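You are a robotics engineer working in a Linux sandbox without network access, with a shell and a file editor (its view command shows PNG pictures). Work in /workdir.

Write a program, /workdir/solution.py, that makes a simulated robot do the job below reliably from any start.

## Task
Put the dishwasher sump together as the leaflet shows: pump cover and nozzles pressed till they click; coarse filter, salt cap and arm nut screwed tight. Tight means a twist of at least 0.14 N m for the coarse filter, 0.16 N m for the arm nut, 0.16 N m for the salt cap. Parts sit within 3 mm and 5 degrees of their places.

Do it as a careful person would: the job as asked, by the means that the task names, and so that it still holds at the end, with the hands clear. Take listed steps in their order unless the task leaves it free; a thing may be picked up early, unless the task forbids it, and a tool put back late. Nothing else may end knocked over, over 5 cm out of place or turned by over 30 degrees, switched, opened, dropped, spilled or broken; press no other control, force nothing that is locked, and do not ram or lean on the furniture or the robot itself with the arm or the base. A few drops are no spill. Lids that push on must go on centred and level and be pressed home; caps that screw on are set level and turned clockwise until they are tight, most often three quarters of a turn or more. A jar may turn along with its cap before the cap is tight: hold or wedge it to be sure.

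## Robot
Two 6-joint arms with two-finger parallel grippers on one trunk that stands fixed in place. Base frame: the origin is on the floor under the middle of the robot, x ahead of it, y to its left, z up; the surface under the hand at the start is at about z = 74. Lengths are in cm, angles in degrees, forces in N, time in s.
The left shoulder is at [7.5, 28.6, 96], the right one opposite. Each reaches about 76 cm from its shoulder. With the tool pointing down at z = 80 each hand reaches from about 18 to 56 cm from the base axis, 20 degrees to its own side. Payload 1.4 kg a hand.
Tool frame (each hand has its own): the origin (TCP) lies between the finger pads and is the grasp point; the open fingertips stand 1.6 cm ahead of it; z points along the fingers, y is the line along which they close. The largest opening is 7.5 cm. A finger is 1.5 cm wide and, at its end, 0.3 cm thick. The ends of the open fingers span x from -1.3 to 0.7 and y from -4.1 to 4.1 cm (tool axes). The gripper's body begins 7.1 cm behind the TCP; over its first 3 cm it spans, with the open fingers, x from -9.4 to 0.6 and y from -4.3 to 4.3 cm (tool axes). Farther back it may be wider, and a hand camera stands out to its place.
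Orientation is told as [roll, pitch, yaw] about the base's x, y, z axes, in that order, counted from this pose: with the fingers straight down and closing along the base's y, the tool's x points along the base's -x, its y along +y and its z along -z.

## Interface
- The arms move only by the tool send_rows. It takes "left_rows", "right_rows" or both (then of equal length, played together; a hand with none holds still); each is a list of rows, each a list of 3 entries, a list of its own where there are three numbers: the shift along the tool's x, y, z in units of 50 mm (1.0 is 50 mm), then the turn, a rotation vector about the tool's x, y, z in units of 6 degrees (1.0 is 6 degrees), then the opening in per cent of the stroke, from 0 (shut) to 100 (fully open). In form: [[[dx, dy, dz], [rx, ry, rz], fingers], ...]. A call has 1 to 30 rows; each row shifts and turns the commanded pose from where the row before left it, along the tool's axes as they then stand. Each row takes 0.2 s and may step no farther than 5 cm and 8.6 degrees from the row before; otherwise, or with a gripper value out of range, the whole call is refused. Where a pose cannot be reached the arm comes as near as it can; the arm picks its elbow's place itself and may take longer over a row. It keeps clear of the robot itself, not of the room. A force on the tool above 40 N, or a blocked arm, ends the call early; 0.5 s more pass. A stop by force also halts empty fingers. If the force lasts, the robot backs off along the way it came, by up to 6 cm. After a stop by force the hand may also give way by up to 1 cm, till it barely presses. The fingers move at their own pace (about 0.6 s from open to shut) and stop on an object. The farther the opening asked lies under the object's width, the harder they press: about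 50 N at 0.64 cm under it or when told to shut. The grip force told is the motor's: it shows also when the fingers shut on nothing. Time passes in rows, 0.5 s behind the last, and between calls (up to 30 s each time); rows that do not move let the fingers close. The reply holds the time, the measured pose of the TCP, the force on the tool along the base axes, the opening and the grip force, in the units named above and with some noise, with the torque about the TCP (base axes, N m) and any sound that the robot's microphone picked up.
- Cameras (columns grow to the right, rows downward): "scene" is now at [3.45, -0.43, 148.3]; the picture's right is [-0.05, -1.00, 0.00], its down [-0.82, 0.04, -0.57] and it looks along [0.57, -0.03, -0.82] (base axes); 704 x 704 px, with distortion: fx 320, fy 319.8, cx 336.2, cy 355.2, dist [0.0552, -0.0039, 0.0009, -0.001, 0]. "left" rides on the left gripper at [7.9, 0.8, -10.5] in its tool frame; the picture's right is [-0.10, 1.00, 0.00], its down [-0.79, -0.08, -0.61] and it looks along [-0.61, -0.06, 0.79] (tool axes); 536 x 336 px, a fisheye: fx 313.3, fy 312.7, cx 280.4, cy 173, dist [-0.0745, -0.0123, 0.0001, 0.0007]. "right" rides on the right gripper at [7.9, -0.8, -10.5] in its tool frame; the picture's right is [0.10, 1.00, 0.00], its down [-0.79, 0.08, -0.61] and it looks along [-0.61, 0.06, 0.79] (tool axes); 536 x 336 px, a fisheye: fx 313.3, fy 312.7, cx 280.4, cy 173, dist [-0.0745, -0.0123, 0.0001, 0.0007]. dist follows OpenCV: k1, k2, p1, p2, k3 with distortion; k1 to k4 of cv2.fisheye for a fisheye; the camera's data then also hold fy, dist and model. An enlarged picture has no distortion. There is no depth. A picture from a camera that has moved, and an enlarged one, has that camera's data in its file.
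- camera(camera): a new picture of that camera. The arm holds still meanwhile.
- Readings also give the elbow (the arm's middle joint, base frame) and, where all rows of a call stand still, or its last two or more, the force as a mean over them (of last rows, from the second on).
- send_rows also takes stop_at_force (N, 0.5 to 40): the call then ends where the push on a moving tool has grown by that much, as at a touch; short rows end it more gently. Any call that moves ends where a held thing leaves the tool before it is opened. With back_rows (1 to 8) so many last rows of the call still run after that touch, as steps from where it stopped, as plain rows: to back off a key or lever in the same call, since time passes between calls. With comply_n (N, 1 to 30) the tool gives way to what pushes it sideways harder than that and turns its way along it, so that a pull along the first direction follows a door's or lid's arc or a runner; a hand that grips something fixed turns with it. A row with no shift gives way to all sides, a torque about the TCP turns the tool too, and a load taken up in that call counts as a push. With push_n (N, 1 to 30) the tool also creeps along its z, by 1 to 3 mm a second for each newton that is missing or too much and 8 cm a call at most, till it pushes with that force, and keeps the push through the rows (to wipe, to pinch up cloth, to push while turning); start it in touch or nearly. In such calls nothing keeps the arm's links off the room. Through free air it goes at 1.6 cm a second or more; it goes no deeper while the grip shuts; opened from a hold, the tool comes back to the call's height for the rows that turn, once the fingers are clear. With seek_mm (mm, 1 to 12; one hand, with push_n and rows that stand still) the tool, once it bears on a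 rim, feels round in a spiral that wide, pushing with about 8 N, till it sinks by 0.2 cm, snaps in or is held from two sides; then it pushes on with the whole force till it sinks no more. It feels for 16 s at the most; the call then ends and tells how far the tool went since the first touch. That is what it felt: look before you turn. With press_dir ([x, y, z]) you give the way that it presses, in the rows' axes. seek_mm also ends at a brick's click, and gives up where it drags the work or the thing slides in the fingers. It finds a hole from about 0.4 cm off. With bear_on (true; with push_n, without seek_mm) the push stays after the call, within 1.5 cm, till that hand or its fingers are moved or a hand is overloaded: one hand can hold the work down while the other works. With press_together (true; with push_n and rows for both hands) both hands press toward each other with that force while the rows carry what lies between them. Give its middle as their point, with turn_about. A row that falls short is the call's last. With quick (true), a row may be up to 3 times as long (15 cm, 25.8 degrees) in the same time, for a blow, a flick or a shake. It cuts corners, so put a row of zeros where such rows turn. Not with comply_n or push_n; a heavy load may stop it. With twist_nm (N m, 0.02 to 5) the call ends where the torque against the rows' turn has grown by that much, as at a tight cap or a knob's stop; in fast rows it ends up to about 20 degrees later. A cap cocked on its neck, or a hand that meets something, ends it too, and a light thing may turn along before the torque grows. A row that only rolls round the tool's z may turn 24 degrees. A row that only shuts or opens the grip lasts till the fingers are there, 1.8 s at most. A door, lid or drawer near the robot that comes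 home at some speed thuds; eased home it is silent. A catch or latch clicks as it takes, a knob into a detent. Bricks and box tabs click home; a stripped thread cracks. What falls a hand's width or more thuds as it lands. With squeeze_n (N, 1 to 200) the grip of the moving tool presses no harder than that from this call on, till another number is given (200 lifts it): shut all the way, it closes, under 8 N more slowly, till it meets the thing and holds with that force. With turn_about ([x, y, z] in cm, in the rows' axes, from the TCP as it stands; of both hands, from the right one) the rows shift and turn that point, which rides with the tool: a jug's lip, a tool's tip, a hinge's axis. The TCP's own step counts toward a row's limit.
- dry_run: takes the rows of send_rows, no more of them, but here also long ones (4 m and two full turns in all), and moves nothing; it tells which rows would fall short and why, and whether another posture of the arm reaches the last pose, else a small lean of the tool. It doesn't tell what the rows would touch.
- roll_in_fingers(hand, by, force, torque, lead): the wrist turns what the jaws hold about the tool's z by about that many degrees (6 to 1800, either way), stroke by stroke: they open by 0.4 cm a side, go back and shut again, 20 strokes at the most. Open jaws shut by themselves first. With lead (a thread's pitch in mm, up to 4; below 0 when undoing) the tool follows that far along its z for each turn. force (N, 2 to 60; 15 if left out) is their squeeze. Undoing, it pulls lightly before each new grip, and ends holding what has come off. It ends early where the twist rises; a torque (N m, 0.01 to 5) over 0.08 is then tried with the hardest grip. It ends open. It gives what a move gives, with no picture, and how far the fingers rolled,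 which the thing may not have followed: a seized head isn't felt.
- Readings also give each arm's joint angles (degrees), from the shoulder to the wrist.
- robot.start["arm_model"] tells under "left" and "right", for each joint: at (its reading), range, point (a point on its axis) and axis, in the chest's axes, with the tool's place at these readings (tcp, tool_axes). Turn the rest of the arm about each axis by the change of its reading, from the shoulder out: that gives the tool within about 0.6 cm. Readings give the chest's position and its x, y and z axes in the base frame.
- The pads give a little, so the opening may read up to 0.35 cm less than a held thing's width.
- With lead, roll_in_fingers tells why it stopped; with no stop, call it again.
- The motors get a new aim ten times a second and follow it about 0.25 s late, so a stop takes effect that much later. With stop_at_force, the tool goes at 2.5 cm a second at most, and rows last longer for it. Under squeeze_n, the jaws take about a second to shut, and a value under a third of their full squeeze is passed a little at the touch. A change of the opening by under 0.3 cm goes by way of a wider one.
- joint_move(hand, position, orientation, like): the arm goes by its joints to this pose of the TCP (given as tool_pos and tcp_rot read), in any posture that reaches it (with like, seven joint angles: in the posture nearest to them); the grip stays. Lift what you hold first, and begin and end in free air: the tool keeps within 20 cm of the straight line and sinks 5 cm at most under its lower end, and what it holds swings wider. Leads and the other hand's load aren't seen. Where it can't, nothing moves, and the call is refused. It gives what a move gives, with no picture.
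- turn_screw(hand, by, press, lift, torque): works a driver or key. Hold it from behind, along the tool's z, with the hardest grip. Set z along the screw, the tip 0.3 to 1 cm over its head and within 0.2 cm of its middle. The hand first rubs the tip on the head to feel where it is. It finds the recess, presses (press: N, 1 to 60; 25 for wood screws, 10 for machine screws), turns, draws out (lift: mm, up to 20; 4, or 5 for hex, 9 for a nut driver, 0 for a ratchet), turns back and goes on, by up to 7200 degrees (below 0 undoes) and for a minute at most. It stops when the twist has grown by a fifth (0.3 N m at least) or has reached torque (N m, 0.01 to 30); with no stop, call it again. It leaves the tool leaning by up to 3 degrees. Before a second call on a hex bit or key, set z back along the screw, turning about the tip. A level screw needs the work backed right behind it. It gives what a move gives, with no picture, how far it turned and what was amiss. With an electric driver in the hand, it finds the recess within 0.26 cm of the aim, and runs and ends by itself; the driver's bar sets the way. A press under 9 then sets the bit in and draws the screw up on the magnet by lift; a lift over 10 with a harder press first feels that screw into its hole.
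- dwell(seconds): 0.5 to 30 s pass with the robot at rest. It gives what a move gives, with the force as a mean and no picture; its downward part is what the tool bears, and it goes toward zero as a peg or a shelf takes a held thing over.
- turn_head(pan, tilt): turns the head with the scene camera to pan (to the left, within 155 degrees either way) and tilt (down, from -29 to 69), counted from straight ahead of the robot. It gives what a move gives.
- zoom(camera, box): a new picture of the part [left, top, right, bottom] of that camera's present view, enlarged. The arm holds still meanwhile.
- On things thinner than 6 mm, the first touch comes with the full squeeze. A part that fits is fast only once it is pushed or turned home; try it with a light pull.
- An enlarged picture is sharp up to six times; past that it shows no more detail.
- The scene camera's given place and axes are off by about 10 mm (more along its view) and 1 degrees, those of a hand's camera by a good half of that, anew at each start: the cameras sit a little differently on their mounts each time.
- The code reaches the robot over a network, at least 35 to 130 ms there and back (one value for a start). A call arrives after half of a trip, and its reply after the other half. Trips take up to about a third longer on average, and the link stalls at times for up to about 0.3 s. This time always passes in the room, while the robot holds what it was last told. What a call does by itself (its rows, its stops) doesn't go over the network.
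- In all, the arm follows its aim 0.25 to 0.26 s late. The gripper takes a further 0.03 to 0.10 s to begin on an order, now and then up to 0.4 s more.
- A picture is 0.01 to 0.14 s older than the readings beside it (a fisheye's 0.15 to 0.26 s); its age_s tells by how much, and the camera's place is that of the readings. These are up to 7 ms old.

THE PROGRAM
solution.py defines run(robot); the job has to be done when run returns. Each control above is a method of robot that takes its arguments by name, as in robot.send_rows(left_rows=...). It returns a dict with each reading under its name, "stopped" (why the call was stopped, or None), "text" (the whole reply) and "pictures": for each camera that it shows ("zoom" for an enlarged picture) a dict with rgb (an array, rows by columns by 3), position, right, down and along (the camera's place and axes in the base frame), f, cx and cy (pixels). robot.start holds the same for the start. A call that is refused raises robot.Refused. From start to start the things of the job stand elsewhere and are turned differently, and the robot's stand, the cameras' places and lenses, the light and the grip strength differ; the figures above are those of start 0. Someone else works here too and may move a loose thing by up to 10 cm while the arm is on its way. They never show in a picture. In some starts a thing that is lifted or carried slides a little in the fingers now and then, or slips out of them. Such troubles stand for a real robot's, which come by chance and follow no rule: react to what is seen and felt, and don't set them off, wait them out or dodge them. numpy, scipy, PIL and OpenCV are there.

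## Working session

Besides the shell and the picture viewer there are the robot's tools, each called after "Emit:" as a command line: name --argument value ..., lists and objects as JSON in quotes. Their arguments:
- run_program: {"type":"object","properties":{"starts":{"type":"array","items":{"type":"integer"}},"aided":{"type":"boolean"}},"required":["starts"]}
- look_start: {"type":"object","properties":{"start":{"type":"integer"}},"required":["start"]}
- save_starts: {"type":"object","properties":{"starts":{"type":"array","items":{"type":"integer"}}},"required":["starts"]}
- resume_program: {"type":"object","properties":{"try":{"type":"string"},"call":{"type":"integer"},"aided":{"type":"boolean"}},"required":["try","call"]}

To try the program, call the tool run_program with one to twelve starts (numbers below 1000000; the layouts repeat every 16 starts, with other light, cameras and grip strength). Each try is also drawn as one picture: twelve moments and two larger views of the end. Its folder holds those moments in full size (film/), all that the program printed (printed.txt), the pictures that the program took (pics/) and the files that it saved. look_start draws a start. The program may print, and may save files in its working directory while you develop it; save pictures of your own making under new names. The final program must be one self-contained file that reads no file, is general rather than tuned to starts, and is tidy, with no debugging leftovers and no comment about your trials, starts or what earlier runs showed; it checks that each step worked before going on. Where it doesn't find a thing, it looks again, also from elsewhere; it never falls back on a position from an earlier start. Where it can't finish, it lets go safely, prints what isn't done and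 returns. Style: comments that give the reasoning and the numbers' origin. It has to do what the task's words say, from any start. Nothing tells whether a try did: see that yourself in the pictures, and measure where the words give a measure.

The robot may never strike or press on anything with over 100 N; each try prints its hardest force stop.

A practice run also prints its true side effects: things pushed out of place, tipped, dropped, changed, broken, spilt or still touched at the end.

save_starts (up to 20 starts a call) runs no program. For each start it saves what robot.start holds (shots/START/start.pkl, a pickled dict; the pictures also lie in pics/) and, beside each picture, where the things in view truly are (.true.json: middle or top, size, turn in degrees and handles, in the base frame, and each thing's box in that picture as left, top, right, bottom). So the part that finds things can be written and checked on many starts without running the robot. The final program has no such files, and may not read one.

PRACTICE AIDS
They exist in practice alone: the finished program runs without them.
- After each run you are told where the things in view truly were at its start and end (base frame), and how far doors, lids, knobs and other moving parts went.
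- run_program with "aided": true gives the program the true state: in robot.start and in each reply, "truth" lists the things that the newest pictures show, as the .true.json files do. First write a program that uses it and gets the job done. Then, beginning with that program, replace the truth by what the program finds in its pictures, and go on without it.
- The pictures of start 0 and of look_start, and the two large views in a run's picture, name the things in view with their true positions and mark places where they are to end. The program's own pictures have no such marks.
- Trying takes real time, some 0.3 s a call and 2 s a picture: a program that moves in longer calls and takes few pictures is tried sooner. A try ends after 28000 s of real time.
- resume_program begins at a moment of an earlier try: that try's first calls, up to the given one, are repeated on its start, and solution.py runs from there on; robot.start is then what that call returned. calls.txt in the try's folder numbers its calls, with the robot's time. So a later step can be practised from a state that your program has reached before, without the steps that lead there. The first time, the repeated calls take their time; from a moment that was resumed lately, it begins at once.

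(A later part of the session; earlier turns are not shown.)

View /workdir/tmp/a.jpg

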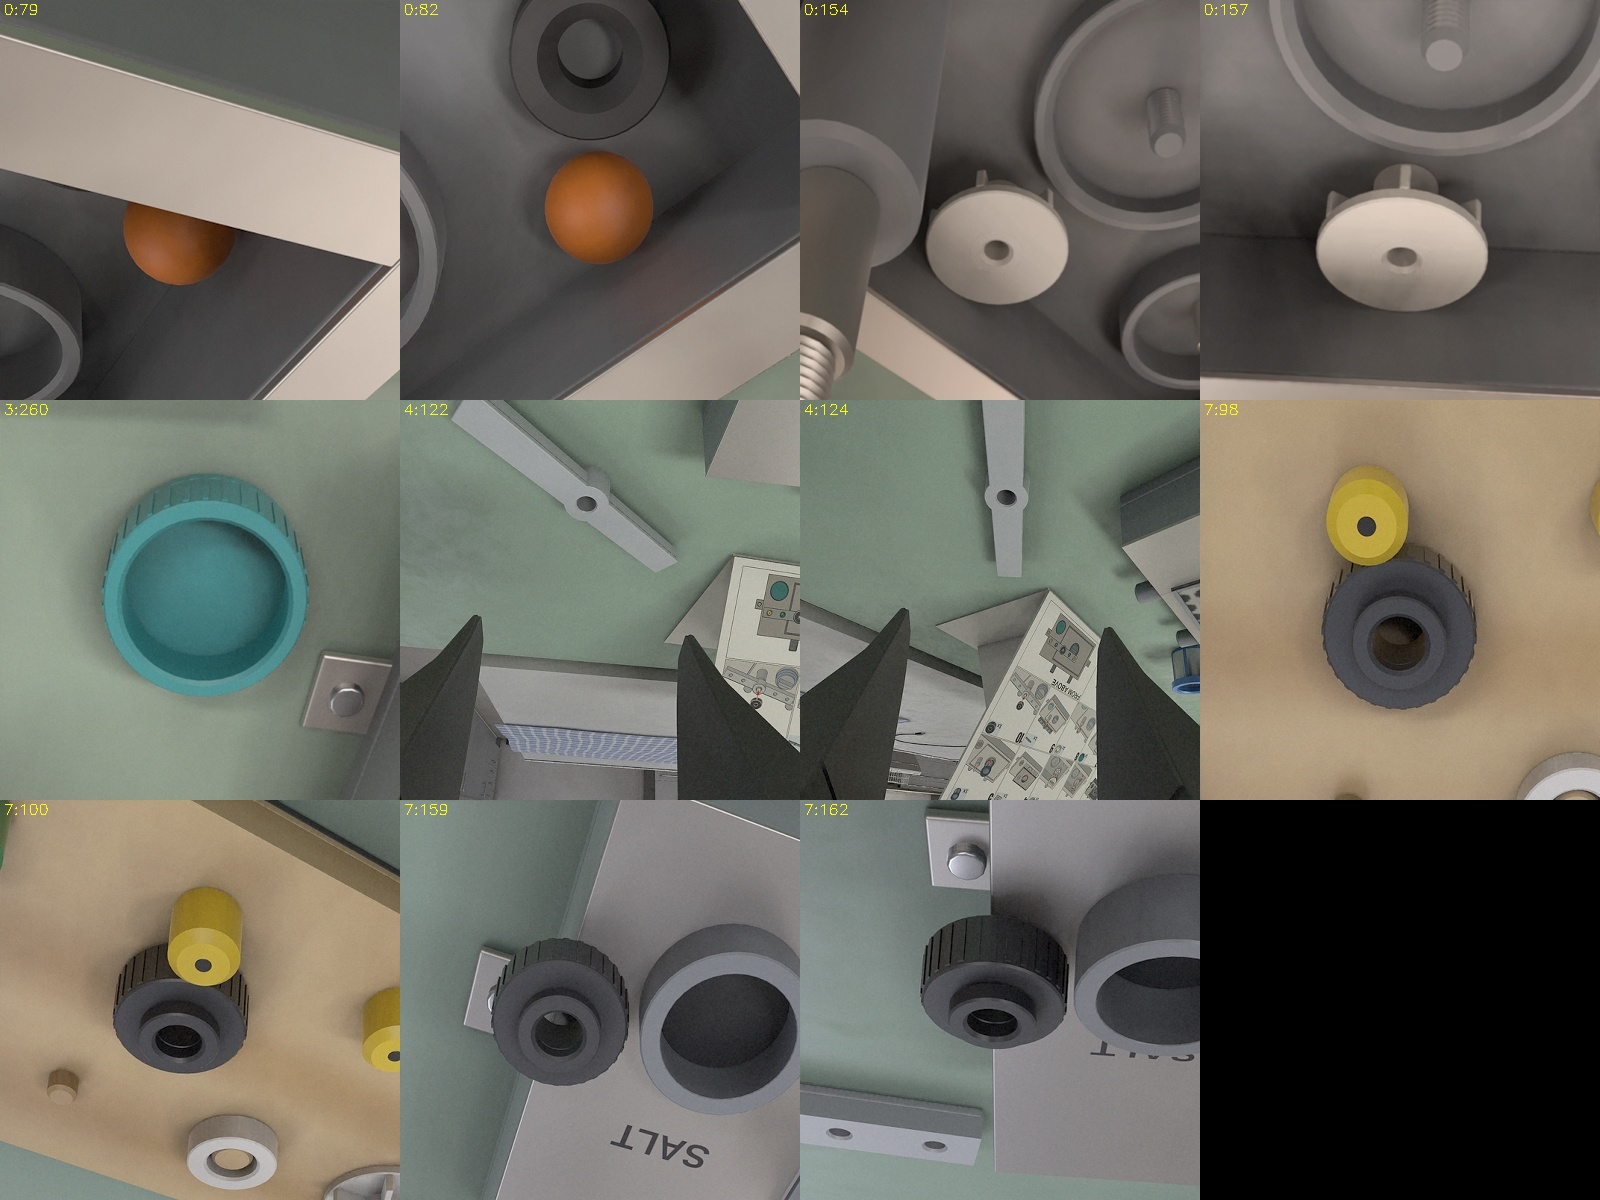

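```bash
cd /workdir && wc -l src/* && cat src/00_head.txt src/10_geometry.py src/20_shape.py
```

```text
    19 src/00_head.txt
    72 src/10_geometry.py
   157 src/20_shape.py
   138 src/30_view.py
   100 src/40_fit.py
   158 src/50_kit.py
    79 src/60_search.py
   263 src/70_arm.py
   175 src/80_plan.py
   194 src/82_stray.py
   185 src/85_bench.py
   204 src/90_hands.py
    87 src/92_finder.py
   333 src/95_job.py
  2164 total
"""Puts the dishwasher sump together in the order of its leaflet.

Every part has a small model of its edges and its colour. The scene camera finds the parts; the
hand cameras then fit the same models to close pictures of the part, of the part in the fingers,
and of the sump. The arms' readings are off by millimetres and degrees, so each sighting also
teaches the arm its error there. Parts are lowered in stages, pressed until a click is heard or
screwed until the twist stops the hand, and each is looked at on its seat before the next is taken.
"""
import collections
import contextlib
import dataclasses
import functools
import itertools

import cv2
import numpy as np
from scipy.linalg import block_diag
from scipy.spatial.transform import Rotation

# ----------------------------------------------------------------------------------------------
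# Geometry. Lengths are in cm, angles in radians, poses are 4 x 4 matrices.
# ----------------------------------------------------------------------------------------------
DEG = np.pi / 180
UP = np.array([0.0, 0.0, 1.0])
inv = np.linalg.inv
norm = np.linalg.norm


def rotation(vector):
    return cv2.Rodrigues(np.asarray(vector, float))[0]


def rotvec(matrix):
    return Rotation.from_matrix(matrix[:3, :3]).as_rotvec()


def turned(angle):
    return rotation([0, 0, angle])


def frame(axes=None, origin=(0, 0, 0)):
    pose = np.eye(4)
    if axes is not None:
        pose[:3, :3] = axes[:3, :3]
    pose[:3, 3] = origin
    return pose


def upright(x, y, z, yaw=0.0):
    return frame(turned(yaw), (x, y, z))


def shifted(pose, shift):
    return frame(pose, pose[:3, 3] + shift)


def nudged(pose, step):
    """The pose shifted by step[:3] and turned about its own origin by step[3:]."""
    return frame(rotation(step[3:]) @ pose[:3, :3], pose[:3, 3] + step[:3])


def offset(pose, base):
    """The step that nudges base into pose."""
    return np.r_[pose[:3, 3] - base[:3, 3], rotvec(pose[:3, :3] @ base[:3, :3].T)]


def apply(pose, points):
    return np.asarray(points, float) @ pose[:3, :3].T + pose[:3, 3]


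def yaw_of(pose):
    return np.arctan2(pose[1, 0] - pose[0, 1], pose[0, 0] + pose[1, 1])


def tilt_of(pose):
    return np.arccos(np.clip(pose[2, 2], -1, 1))


def wrapped(angle, period=2 * np.pi):
    return (angle + period / 2) % period - period / 2


def best_first(entries):
    """Entries that begin with their score, sorted by it."""
    return sorted(entries, key=lambda entry: -entry[0])


def unit(vectors):
    return vectors / np.maximum(norm(vectors, axis=-1, keepdims=True), 1e-12)


class Shape:
    """A rigid thing as the cameras see it: points along its edges, and the surfaces that hide."""

    def __init__(self, spacing):
        self.spacing = spacing
        self.points = np.zeros((0, 3))
        self.tangents = np.zeros((0, 3))
        self.bands = []     # turned surfaces: x, y, r0, z0, r1, z1
        self.flanks = []    # those of them whose outline shows
        self.blocks = []    # lowest and highest corner
        self.spheres = []   # height of the centre, radius

    def _along(self, length):
        count = max(2, int(length / self.spacing + 0.37))
        return (np.arange(count)[:, None] + 0.5) / count

    def _add(self, points, tangents):
        self.points = np.vstack([self.points, points])
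        self.tangents = np.vstack([self.tangents, np.broadcast_to(tangents, points.shape)])
        return self

    def lines(self, *corners):
        corners = np.array(corners, float)
        for a, b in zip(corners, corners[1:]):
            self._add(a + (b - a) * self._along(norm(b - a)), unit(b - a))
        return self

    def rectangle(self, x0, x1, y0, y1, z):
        return self.lines((x0, y0, z), (x1, y0, z), (x1, y1, z), (x0, y1, z), (x0, y0, z))

    def box(self, x, y, z0, z1, solid=True):
        """A centred box that reaches x and y to either side, with its twelve edges."""
        for corner in itertools.product((-x, x), (-y, y)):
            self.lines((*corner, z0), (*corner, z1))
        self.rectangle(-x, x, -y, y, z0).rectangle(-x, x, -y, y, z1)
        return self.block(-x, x, -y, y, z0, z1) if solid else self

    def circle(self, radius, z, at=(0, 0)):
        angle = 2 * np.pi * self._along(max(2 * np.pi * radius, 16 * self.spacing))
        cos, sin = np.cos(angle), np.sin(angle)
        return self._add(np.hstack([cos, sin, 0 * cos]) * radius + (*at, z),
                         np.hstack([-sin, cos, 0 * cos]))

    def block(self, x0, x1, y0, y1, z0, z1):
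        self.blocks.append(((x0, y0, z0), (x1, y1, z1)))
        return self

    def sphere(self, z, radius):
        self.spheres.append((z, radius))
        return self

    def lathe(self, profile, at=(0, 0), faint=()):
        """A turned body from its (radius, height) corners; the faint ones show no usable edge."""
        for index, (radius, z) in enumerate(profile):
            if radius > 0 and index not in faint:
                self.circle(radius, z, at)
        for (r0, z0), (r1, z1) in zip(profile, profile[1:]):
            self.bands.append((*at, r0, z0, r1, z1))
            if z1 - z0 > 0.25:
                self.flanks.append((*at, r0, z0, r1, z1))
        return self

    def hull(self):
        """Up to about 120 points that mark out the room that the thing takes."""
        balls = [z * UP + radius * np.vstack([np.eye(3), -np.eye(3)]) for z, radius in self.spheres]
        return np.vstack([self.points[::len(self.points) // 120 + 1], *balls])

    def middle(self):
        return UP * self.hull[:, 2].max() / 2

    def reach(self):
        return norm(self.hull[:, :2], axis=1).max()

    def size(self):
        return norm(self.hull - self.middle, axis=1).max()

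    def centred(self, axes, centre):
        return frame(axes, centre - axes[:3, :3] @ self.middle)

    def lying(self, axes, spot):
        """The pose with these axes in which it touches the level of spot, its middle over that."""
        depth = -((np.vstack([self.points, self.hull]) - self.middle) @ axes[2, :3]).min()
        return self.centred(axes, spot + depth * UP)

    def distance(self, points):
        """How far points (any leading axes) are from the surface; below zero inside a block."""
        nearest = np.full(points.shape[:-1], np.inf)
        for low, high in self.blocks:
            out = np.maximum(low - points, points - high)
            nearest = np.minimum(nearest, norm(np.maximum(out, 0), axis=-1) + np.minimum(out.max(-1), 0))
        for x, y, r0, z0, r1, z1 in self.bands:
            r, z = np.hypot(points[..., 0] - x, points[..., 1] - y) - r0, points[..., 2] - z0
            share = np.clip((r * (r1 - r0) + z * (z1 - z0)) / ((r1 - r0) ** 2 + (z1 - z0) ** 2), 0, 1)
            nearest = np.minimum(nearest, np.hypot(r - share * (r1 - r0), z - share * (z1 - z0)))
        for z, radius in self.spheres:
            nearest = np.minimum(nearest, norm(points - z * UP, axis=-1) - radius)
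        return nearest

    def edges(self, eye):
        """Edge points and their directions, with the outlines of round bodies seen from eye."""
        points, tangents = [self.points], [self.tangents]
        for x, y, r0, z0, r1, z1 in self.flanks:
            cosine = (r0 + (r1 - r0) * (eye[2] - z0) / (z1 - z0)) / (np.hypot(eye[0] - x, eye[1] - y) + 1e-9)
            for side in (-1, 1) if abs(cosine) < 0.9 else ():
                angle = np.arctan2(eye[1] - y, eye[0] - x) + side * np.arccos(cosine)
                out = np.array([np.cos(angle), np.sin(angle), 0])
                a, b = out * r0 + (x, y, z0), out * r1 + (x, y, z1)
                points.append(a + (b - a) * self._along(z1 - z0))
                tangents.append(np.broadcast_to(unit(b - a), points[-1].shape))
        for z, radius in self.spheres:
            away = eye - z * UP
            across = unit(np.cross(away, (0.6, 0.8, 0)))
            upward = np.cross(unit(away), across)
            angle = 2 * np.pi * self._along(2 * np.pi * radius)
            ratio = radius ** 2 / (away @ away)
            points.append(z * UP + away * ratio + radius * np.sqrt(1 - ratio)
                          * (np.cos(angle) * across + np.sin(angle) * upward))
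            tangents.append(np.cos(angle) * upward - np.sin(angle) * across)
        return np.vstack(points), np.vstack(tangents)

    def hides(self, eye, points, skin=0.04):
        """Which of the points lie behind a surface by more than skin, seen from eye."""
        ray = unit(eye - points)
        ray[np.abs(ray) < 1e-9] = 1e-9
        reach = norm(eye - points, axis=1)
        hidden = np.zeros(len(points), bool)
        dx, dy, dz = ray.T
        for low, high in self.blocks:
            a, b = (low - points) / ray, (high - points) / ray
            enter, leave = np.minimum(a, b).max(1), np.maximum(a, b).min(1)
            hidden |= (leave > enter + 0.04) & (leave > skin) & (enter < reach)
        for x, y, r0, z0, r1, z1 in self.bands:
            px, py, pz = (points - (x, y, z0)).T
            if abs(z1 - z0) < 0.01:
                t = -pz / dz
                r = np.hypot(px + t * dx, py + t * dy)
                hidden |= (t > skin) & (t < reach) & ((r - r0) * (r - r1) < 0)
                continue
            slope = (r1 - r0) / (z1 - z0)
            r = r0 + slope * pz
            a = dx * dx + dy * dy - (slope * dz) ** 2 + 1e-12
            b = px * dx + py * dy - r * slope * dz
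            root = b * b - a * (px * px + py * py - r * r)
            for sign in (-1, 1):
                t = (sign * np.sqrt(np.abs(root)) - b) / a
                share = (pz + t * dz) / (z1 - z0)
                hidden |= (root > 0) & (t > skin) & (t < reach) & (share > 0) & (share < 1)
        for z, radius in self.spheres:
            t = ((z * UP - points) * ray).sum(1)
            hidden |= (t > skin) & (norm(points + t[:, None] * ray - z * UP, axis=1) < radius)
        return hidden
```

```bash
cd /workdir && cat src/50_kit.py src/82_stray.py
```

```text
# ----------------------------------------------------------------------------------------------
# The kit. Its sizes were measured by fitting these same models to close pictures from many sides.
# Every thing has its origin in the middle of its foot, z up and x along its length or its rib.
# ----------------------------------------------------------------------------------------------
TABLE = 74.0

# Places on the sump, whose x points to the salt neck's end and whose y points away from the robot.
FLOOR, DECK = 1.2, 5.2
BALL_SEAT, PUMP, STUD = (-9.75, -3.6), (-9.05, 2.21), (-2.74, -0.49)
SPINDLE, NECK = (3.57, 1.83), (10.59, -3.96)
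INNER_HOLE, OUTER_HOLE = 4.77, 8.44    # from the middle of the nozzle arm
SIEVE_REST = (-1.75, 0.47, -1.4)       # the block on which the sieve is laid out, from the sieve


def sump_shape():
    shape = Shape(0.3).box(14.25, 7.77, 0.1, DECK, solid=False).block(-14.25, 14.25, -7.77, 7.77, 0, FLOOR)
    shape.rectangle(-12.77, 6.29, -5.98, 5.98, DECK).rectangle(-12.77, 6.29, -5.98, 5.98, FLOOR)
    shape.block(-14.25, -12.77, -7.77, 7.77, 0, DECK).block(6.29, 14.25, -7.77, 7.77, 0, DECK)
    shape.block(-14.25, 14.25, -7.77, -5.98, 0, DECK).block(-14.25, 14.25, 5.98, 7.77, 0, DECK)
    for at, outer, inner, foot, top in ((PUMP, 2.48, 2.15, FLOOR, 2.35), (STUD, 2.97, 2.55, FLOOR, 1.87),
                                        (BALL_SEAT, 1.25, 0.52, FLOOR, 1.96), (NECK, 1.93, 1.47, DECK, 6.57)):
        shape.lathe([(outer, foot), (outer, top), (inner, top), (inner, foot)], at, faint=(0, 3))
    shape.lathe([(0.24, FLOOR), (0.24, 2.82), (0, 2.82)], PUMP, faint=(0,))
    shape.lathe([(0.283, FLOOR), (0.283, 2.82), (0, 2.82)], STUD, faint=(0,))
    return shape.lathe([(1.305, FLOOR), (1.305, 8.87), (0.694, 8.87), (0.694, 11.85), (0.496, 11.85),
                        (0.496, 13.13), (0, 13.13)], SPINDLE, faint=(4,))


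def sieve_shape():
    """The sieve's origin is in its collar. Its dots are the best edges that it has."""
    shape = Shape(0.25).block(-10.6, 9.6, -6.1, 7.1, 0, 0.17)
    shape.rectangle(-10.57, 9.57, -6.06, 7.06, 0.35).rectangle(-10.18, 9.18, -5.67, 6.7, 0.35)
    shape.lathe([(2.92, 0.18), (2.92, 1.2), (2.64, 1.2), (2.64, 0.18)], faint=(0, 3))
    for x, y in itertools.product(2 * np.arange(9) - 8.32, 2 * np.arange(5) - 3.07):
        if np.hypot(x, y) > 3.6 and np.hypot(x - 6.3, y - 2.3) > 2.3:
            shape.circle(0.75, 0.18, (x, y))
    return shape.circle(1.4, 0.18, np.subtract(SPINDLE, STUD))


def coarse_filter_shape():
    shape = Shape(0.15).box(1.965, 0.37, 6, 7.33)
    for z in (1.26, 2.54, 3.74, 4.7):    # the hoops of its lattice
        shape.circle(1.81, z)
    return shape.lathe([(1.804, 0.11), (1.804, 5.51), (2.394, 5.51), (2.394, 5.9), (2.295, 6), (0, 6)], faint=(1,))


def nozzle_arm_shape():
    shape = Shape(0.15).box(10.15, 1.233, 0.125, 1.353, solid=False).block(-10.15, 10.15, -1.23, 1.23, 0.125, 1.25)
    for x in (-OUTER_HOLE, -INNER_HOLE, INNER_HOLE, OUTER_HOLE):
        shape.circle(0.388, 1.26, (x, 0))    # the foot of the hole's chamfer
    return shape.lathe([(1.678, 0.125), (1.678, 2), (0.707, 2), (0.707, 0)], faint=(0, 3))


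def nozzle_shape():
    return Shape(0.07).lathe([(0, 0.08), (0.388, 0.08), (0.388, 0.7), (0.736, 0.7), (0.736, 1.78), (0.544, 1.99),
                              (0.17, 1.99), (0, 1.99)], faint=(2,))


# A way to take an upright thing. width: between the pads; lowest: how far down on the thing the
# fingertips may come; yaws: the ways that the fingers may lean, in the thing's frame (None: any
# way); along: the thing's x at the pads; seats: whether the fingers leave room for seating it.
Grip = collections.namedtuple("Grip", "width lowest yaws along seats", defaults=(None, 0.0, True))
RIB_ENDS, RIB_SIDES = (-np.pi / 2, np.pi / 2), (0, np.pi)
PAST_SIEVE = tuple(np.arange(50, 131, 10) * DEG)    # at other yaws the sieve hides the sump from the camera

# A way to take a thing however it lies. height: the thing's z at the pads; across: the thing's
# axis along which they close ("r": any diameter).
Clamp = collections.namedtuple("Clamp", "width height across along", defaults=("r", 0.0))


@dataclasses.dataclass(eq=False)
class Thing:
    name: str
    shape: Shape
    colour: tuple              # as View.tints_at gives it
    paint: tuple               # radius and height of a circle on which that colour shows
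    period: float = 0.0        # the turn after which it looks the same again (0: it is round)
    grips: list = ()
    clamps: list = ()
    pose: np.ndarray = None    # None while it is not known
    stray: bool = False        # it is not known to stand upright
    fast: bool = False         # it has clicked, or its thread has caught
    tried: tuple = ()          # the tool's axes in the grasps that have not got it seated
    backdrop: dict = None      # the last scene pictures in which it stood where it was expected

    @property
    def model(self):
        return self.shape, self.pose

    @property
    def centre(self):
        return apply(self.pose, self.shape.middle)


def make_kit():
    def lathe(spacing, profile, *faint):
        return Shape(spacing).lathe(profile, faint=faint)

    impeller = lathe(0.1, [(1.8, 0.05), (1.8, 0.28), (0.7, 0.28), (0.7, 2), (0.33, 2), (0.33, 0.05), (1.8, 0.05)], 2, 6)
    cover = lathe(0.15, [(2.88, 0.1), (2.88, 1.86), (2.78, 1.98), (0, 1.98)]).circle(2.88, 1.66).box(1.78, 0.24, 1.98, 3.1)
    fine = lathe(0.15, [(2.46, 0.16), (2.46, 5.02), (2.835, 5.02), (2.835, 6), (2.248, 6), (2.025, 5.81), (2.025, 0)], 1, 6)
    cap = lathe(0.12, [(2.448, 0.03), (2.448, 1.31), (2.438, 1.647), (2.29, 1.8), (0, 1.8)])
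    ring = lathe(0.1, [(1.3, 0.08), (1.3, 0.8), (0.733, 0.8), (0.733, 0)], 3)
    nut = lathe(0.1, [(1.494, 0.477), (1.494, 1.5), (0.533, 1.5), (0.533, 0)], 3)
    things = [
        Thing("sump", sump_shape(), (-0.2, 0.13, 0.11), (6.9, DECK), 2 * np.pi),
        Thing("peg board", Shape(0.3).box(10.5, 6.2, 0, 1.3), (0.13, 0.31, -0.21), (5.5, 1.3), np.pi),
        Thing("sieve rest", Shape(0.3).box(5.75, 5, 0, 1.4), (0.13, 0.31, -0.21), (4, 1.4), np.pi),
        Thing("valve ball", Shape(0.08).sphere(0.9, 0.9), (-0.29, 0.8, -0.66), (0.4, 1.1), 0,
              [Grip(1.8, 0.45)], [Clamp(1.8, 0.9)]),
        Thing("pump impeller", impeller, (0.11, 0.15, 0.07), (1.2, 0.5), 0,
              [Grip(1.4, 1.25)], [Clamp(1.4, 1.4), Clamp(3.6, 0.2)]),
        Thing("pump cover", cover, (0.43, 0.14, 0.09), (2.3, 1.93), np.pi,
              [Grip(3.6, 2.15, RIB_ENDS), Grip(5.8, 0.5, seats=False)], [Clamp(5.8, 1.1)]),
        Thing("flat sieve", sieve_shape(), (-0.4, 0.16, 0.09), (5, 0.28), 2 * np.pi,
              [Grip(5.9, 0.45, PAST_SIEVE), Grip(5.9, 0.45, seats=False)]),
        Thing("fine filter", fine, (-0.27, -0.34, 0.6), (2.5, 6), 0,
              [Grip(5.67, 5.25)], [Clamp(4.92, 3.2), Clamp(4.92, 1), Clamp(5.67, 5.5)]),
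        Thing("coarse filter", coarse_filter_shape(), (-0.28, 0.1, 0.15), (1.6, 6), np.pi,
              [Grip(4.0, 6.35, RIB_ENDS), Grip(0.75, 6.35, RIB_SIDES), Grip(4.8, 5.15, seats=False)],
              [Clamp(3.6, 3.7), Clamp(3.6, 1), Clamp(4.8, 5.75)]),
        Thing("salt cap", cap, (-0.03, -0.42, 0.15), (1.7, 1.8), 0,
              [Grip(4.9, 0.4)], [Clamp(4.9, 0.9)]),
        Thing("thrust ring", ring, (0.51, 0.15, 0.09), (1.03, 0.8), 0,
              [Grip(2.55, 0.15)], [Clamp(2.55, 0.4)]),
        Thing("nozzle arm", nozzle_arm_shape(), (0.18, 0.11, 0.15), (1.05, 1.9), np.pi, [Grip(3.35, 1.45)],
              [Clamp(width, 0.7, across, x) for width, across in ((2.55, "y"), (1.4, "z")) for x in (-6, -3, 3, 6)]),
        Thing("arm nut", nut, (-0.67, 0.13, 0.16), (1.0, 1.5), 0,
              [Grip(2.95, 0.58)], [Clamp(2.95, 0.9)])]
    for name, colour in (("yellow", (0.3, 0.31, -1.03)), ("green", (-0.07, -0.44, -0.34))):
        things += [Thing(f"{name} nozzle {number}", nozzle_shape(), colour, (0.5, 1.7), 0,
                         [Grip(1.5, 0.9)], [Clamp(1.5, 1.3), Clamp(1.95, 1, "z")]) for number in (1, 2)]
    return {thing.name: thing for thing in things}


# place: of the seated part, in the frame of its mate; gates: how high above that place it is when
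# its foot meets a rim that it has to pass; thread: how high it is where its thread starts;
# lead: how far a turn draws it down; hole: the point of the part that meets the rims.
Step = collections.namedtuple("Step", "part place gates clicks thread lead mate hole",
                              defaults=(False, 0, 0, "sump", (0, 0, 0)))

# The leaflet's steps, in its order. The outer nozzles go last: each nozzle steers the freely
# turning arm while it is held, and the outer ones do that with the longer lever.
STEPS = [
    Step("valve ball", (*BALL_SEAT, 1.6), (0.5,)),
    Step("pump impeller", (*PUMP, FLOOR), (1.7,)),
    Step("pump cover", (*PUMP, 1.8), (0.6,), clicks=True),
    Step("flat sieve", (*STUD, DECK), (8.0, 3.8), hole=(*np.subtract(SPINDLE, STUD), 0)),
    Step("fine filter", (*STUD, 1.4), (5.0, 0.5)),
    Step("coarse filter", (*STUD, 1.9), (5.5, 1.05), thread=0.7, lead=0.3),
    Step("salt cap", (*NECK, 5.3), (1.3,), thread=0.65, lead=0.4),
    Step("thrust ring", (*SPINDLE, 9.0), (4.2, 2.9)),
    Step("nozzle arm", (*SPINDLE, 9.8), (3.4, 2.1)),
    Step("arm nut", (*SPINDLE, 11.9), (1.3,), thread=0.9, lead=0.15),
    *(Step(f"{colour} nozzle {number}", (side * hole, 0, 0.64), (0.7,), clicks=True, mate="nozzle arm")
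      for colour, hole in (("green", INNER_HOLE), ("yellow", OUTER_HOLE)) for number, side in ((1, -1), (2, 1)))]


# ----------------------------------------------------------------------------------------------
# A part that has slipped out of the fingers may lie anywhere and any way up.
# ----------------------------------------------------------------------------------------------
# x and y from and to: the mat within the arms' reach, short of the other kit beyond y = 45.
WHOLE = (16, 82, -66, 46)


def surface_at(view, pixel, obstacles):
    """Where the ray through the pixel first meets a known thing or the table."""
    end = view.ground(pixel, TABLE)
    points = end + np.arange(20, -0.1, -0.2)[:, None] * unit(view.pose[:3, 3] - end)
    return points[(gaps(np.pad(points, ((0, 0), (0, 1))), [np.eye(4)], obstacles)[0] < 0.11).argmax()]


def mat_in(view, obstacles):
    """For every third pixel: whether its ray ends on the mat, and whether nothing known lies over that."""
    pixels = view.lattice(3)
    ground = view.ground(pixels, TABLE)
    within = ((ground[..., :2] > WHOLE[::2]) & (ground[..., :2] < WHOLE[1::2])).all(-1) & view.shows(pixels)
    bare = within.copy()
    for shape, pose in obstacles:
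        bare[bare] = ~shape.hides(apply(inv(pose), view.pose[:3, 3]), apply(inv(pose), ground[bare]))
    return within, bare


def mat_tints(view, obstacles):
    """Of the bare pixels the greener half is surely mat; the rest may be the leaflet."""
    tints = view.thumbnail[mat_in(view, obstacles)[1]]
    return np.median(tints[tints[:, 1] <= np.median(tints[:, 1])], axis=0)


def clues(view, thing, obstacles, before):
    """Where a wide picture has a patch like the thing, that is new or that nothing known accounts for."""
    pixels, (within, bare) = view.lattice(3), mat_in(view, obstacles)
    if not within.any():
        return []
    change = 0 if before is None else norm((view.thumbnail - before) * (0.5, 1, 1), axis=2)
    changed = np.clip((change - 0.08) / 0.1, 0, 1)    # the cameras' grain stays under 0.08
    alike = view.likeness(thing.colour, pixels[:, :, None], 0.7)
    patches = within * ((0.1 + 0.2 * bare + changed) * alike + 0.15 * changed)
    scale = view.f / norm(view.ground(pixels[within], TABLE).mean(0) - view.pose[:3, 3]) / 3
    patches, found = cv2.GaussianBlur(patches, (0, 0), 0.5 * thing.shape.size * scale), []
    for _ in range(4):
        place = cv2.minMaxLoc(patches)[3]
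        cv2.circle(patches, place, int((thing.shape.size + 1.5) * scale), 0, -1)
        point = surface_at(view, 3 * np.array(place), obstacles)
        found.append(point + unit(view.pose[:3, 3] - point) * min(thing.shape.middle[2], thing.shape.reach))
    return found


def rated(view, thing, fits):
    """(score, pose)s: for edges found, for their number, and for the colour inside."""
    most, found = max([fit.count for fit in fits], default=0) + 1, []
    for fit in fits:
        inside = apply(fit.pose, 0.75 * thing.shape.hull + 0.25 * thing.shape.middle)
        colour = view.likeness(thing.colour, view.pixels(inside), 0.9)
        found.append((fit.quality * (fit.count / most) ** 0.2 * colour ** 0.3, fit.pose))
    return found


def tumbled(view, thing, centre, leeway, obstacles):
    """Tries the thing every way up, its middle within leeway of centre. Gives the best (score, pose)s.

    A turn about the line of sight hides no edge, so each aspect's edges are worked out only once."""
    shape, ray, random = thing.shape, unit(centre - view.pose[:3, 3]), np.random.default_rng(0)
    scale = view.f / norm(centre - view.pose[:3, 3])
    slack = max(5, int(min(0.14 * shape.size, 0.45) * scale) | 1)
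    steps = np.arange(-leeway * scale, leeway * scale, 0.7 * slack)
    shifts = np.array(list(itertools.product(steps, steps)))
    facing = Rotation.align_vectors([-ray], [UP])[0].as_matrix()
    tried = []
    for tip in [0] if shape.spheres else np.arange(0, 181, 18) * DEG:
        spins = int(thing.period * np.sin(tip) / (20 * DEG)) + 1
        for spin in np.arange(spins) * thing.period / spins:
            aspect = facing @ rotation([tip, 0, 0]) @ turned(spin)
            points, tangents = view.edges([(shape, shape.centred(aspect, centre))])
            some = random.permutation(len(points))[:60]
            for angle in np.arange(0, 2 * np.pi, min(15 * DEG, 0.9 / shape.size)) if len(some) > 12 else ():
                turn = rotation(angle * ray)
                pixels, normals = view.outline((points[some] - centre) @ turn.T + centre, tangents[some] @ turn.T)
                scores = view.match(pixels + shifts[:, None], normals, slack) * len(points) ** 0.2
                place = centre + view.pose[:3, :2] @ shifts[scores.argmax()] / scale
                tried.append((scores.max(), shape.centred(turn @ aspect, place)))
    guesses = []
    for _, pose in best_first(tried)[:400]:
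        if len(guesses) < 10 and not any(
                pose[:3, 2] @ old[:3, 2] > 0.9 and (not thing.period or abs(pose[:3, 0] @ old[:3, 0]) > 0.9)
                and norm((pose - old)[:3, 3]) < 0.3 * shape.size + 0.5 for old in guesses):
            guesses.append(pose)
    return best_first(rated(view, thing, [refitted(view, thing, guess, 0.15, 7, obstacles) for guess in guesses]))


def refitted(view, thing, guess, aside, degrees, obstacles):
    """Fits a stray about its middle, allowing for 1 cm of doubt along the line of sight."""
    shape = thing.shape
    ray = unit(apply(guess, shape.middle) - view.pose[:3, 3])
    prior = doubt(aside, aside, degrees, degrees) + block_diag(np.outer(ray, ray), np.zeros((3, 3)))
    foot = frame(None, -shape.middle)
    fit = fitted([view], [(shape, foot)], guess @ inv(foot), prior, obstacles, tries=2)
    return fit._replace(pose=fit.pose @ foot)


def settled(thing, pose, way, obstacles, most):
    """The pose, slid by up to most against way (or along it) to where it first comes to rest."""
    poses = [shifted(pose, way * step) for step in np.linspace(most, -most, 41)]
    touching = gaps(balls_of(thing), poses, obstacles).min(1) < most / 30
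    return poses[touching.argmax()] if touching.any() and not touching[0] else pose


def viewpoints(arm, centre, size, obstacles):
    """The easiest tool poses for looking past the fingers at a thing, from sides 30 degrees apart."""
    axes = [leaning(arm.bearing(centre) + yaw * DEG, pitch * DEG)
            for yaw in range(-90, 91, 15) for pitch in range(-10, 61, 10)]
    poses = np.array([frame(axis, centre - axis @ (0.5, 0, 7 + 1.3 * size)) for axis in axes])
    cost = strain(arm, poses, OPEN, obstacles) + blindness(arm, poses, centre + 0.6 * UP, obstacles) + 6 * poses[:, 2, 2]
    cost[gaps(hand_balls(OPEN), poses, obstacles, centre[2] + min(size, 3)).min(1) < 1] = np.inf
    rays, chosen = unit(centre - (poses @ arm.mount)[:, :3, 3]), []
    while len(chosen) < 2 and cost.min() < np.inf:
        chosen.append(poses[cost.argmin()])
        cost[rays @ rays[cost.argmin()] > np.cos(30 * DEG)] += 30
    return chosen


def clampings(arm, thing, poses, obstacles):
    """For a thing at poses that differ only in yaw: yields (clamp, grasp, its strain at each pose)."""
    shape, up = thing.shape, poses[0][2, :3]
    points = np.vstack([shape.points, shape.hull])
    floor = (points @ up).min() + 0.2
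    for clamp, angle in itertools.product(thing.clamps, np.arange(-180, 180, 3) * DEG):
        if clamp.across == "r":
            grasps = upright(0, 0, 0, np.arctan2(up[1], up[0])) @ TURNS @ frame(leaning(0, angle))
        else:
            quarter = rotation([90 * DEG * (clamp.across == "z"), 0, 0])
            grasps = np.array([frame(quarter @ leaning(yaw, angle)) for yaw in RIB_SIDES])
        rise = up @ grasps[:, :3, :3]
        origins = (clamp.along, 0, clamp.height) - grasps[:, :3, :3] @ PINCH
        short = np.maximum(floor - origins @ up - (rise @ TIPS.T).min(1), 0)    # of the fingertips' room
        grasps[:, :3, 3] = origins + short[:, None] * up
        grasps = grasps[(np.abs(rise[:, 1]) < (0.05 if clamp.across == "r" else ASKEW)) & (rise[:, 2] < -0.35)]
        # No wider part of the thing may come between the fingers.
        x, y, z = np.moveaxis((points - grasps[:, None, :3, 3]) @ grasps[:, :3, :3], -1, 0)
        grasps = grasps[~((np.abs(y) > clamp.width / 2 + 0.15) & (z < 1.9) & (x < 1) & (x > z - 2.8)).any(1)]
        if not len(grasps):
            continue
        tools = (poses[None] @ grasps[:, None]).reshape(-1, 4, 4)
        costs = strain(arm, tools, clamp.width + 2 * PLAY, obstacles).reshape(len(grasps), -1)
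        for index in np.argsort(costs.min(1))[:2]:
            if costs[index].min() < np.inf:
                yield clamp, grasps[index], costs[index]


def releases(shape):
    """Tilts at which to let a thing go: (cost, tilt, the tilt at which it then comes to rest).

    It falls to where its middle is lowest; the nearer to the brink, the less sure that is."""
    tilts = np.arange(0, 181, 2) * DEG
    heights = np.array([apply(shape.lying(rotation([tilt, 0, 0]), 0), shape.middle)[2] for tilt in tilts])
    turning = np.flatnonzero(np.diff(np.diff(heights) > 0)) + 1
    brink, side, far_brink = tilts[[turning[0], turning[heights[turning].argmin()], turning[-1]]]
    ways = [(20 * share ** 2, sign * (rest + share * (limit - rest)), sign * rest)
            for rest, limit in ((0, brink), (side, far_brink)) for share in (0, 0.25, 0.5, 0.75) for sign in (-1, 1)]
    return sorted(set(ways))


def righting(arm, thing, spot, obstacles):
    """How to stand a fallen thing up on spot: (plan, the thing's pose when it is let go).

    Near the table the hand can tip a thing by a right angle at most, and only across the arm's
    direction. So one that lies upside down, or the wrong way, is first laid ready on its side."""
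    shape, ways = thing.shape, releases(thing.shape)

    def settings(clamp, grip, rests):
        axis = grip[:3, 1] if clamp.across == "r" else np.array([1.0, 0, 0])
        for (cost, tilt, rest), fall in itertools.product(ways, (0, 1)):
            poses = upright(*spot) @ TURNS @ shape.lying(rotation(tilt * axis), fall * UP)
            if (rests or not rest) and gaps(hand_balls(clamp.width + 2 * PLAY), poses[:1] @ grip, []).min() > 0:
                costs = cost + 25 * fall + strain(arm, poses @ grip, clamp.width + 2 * PLAY, obstacles)
                yield costs, poses, rest

    side = upright(*spot) @ TURNS @ shape.lying(rotation([max(way[2] for way in ways), 0, 0]), 0)
    onward = np.full(len(TURNS), 80.0)
    for clamp, grip, taking in clampings(arm, thing, side, obstacles):
        onward = np.minimum(onward, taking + min([way[0].min() for way in settings(clamp, grip, False)], default=80))
    onward = 10 + np.max([np.roll(onward, slip) for slip in (-1, 0, 1)], axis=0)
    best = Plan(), None
    for clamp, grip, taking in clampings(arm, thing, thing.pose[None], obstacles):
        for costs, poses, rest in settings(clamp, grip, True):
            if rest:
                costs = costs + onward[(poses[:, :2, 2] @ side[:, :2, 2].T).argmax(1)]
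            if taking[0] + costs.min() < best[0].cost:
                best = Plan(taking[0] + costs.min(), arm, clamp.width, grip), poses[costs.argmin()]
    return best
```

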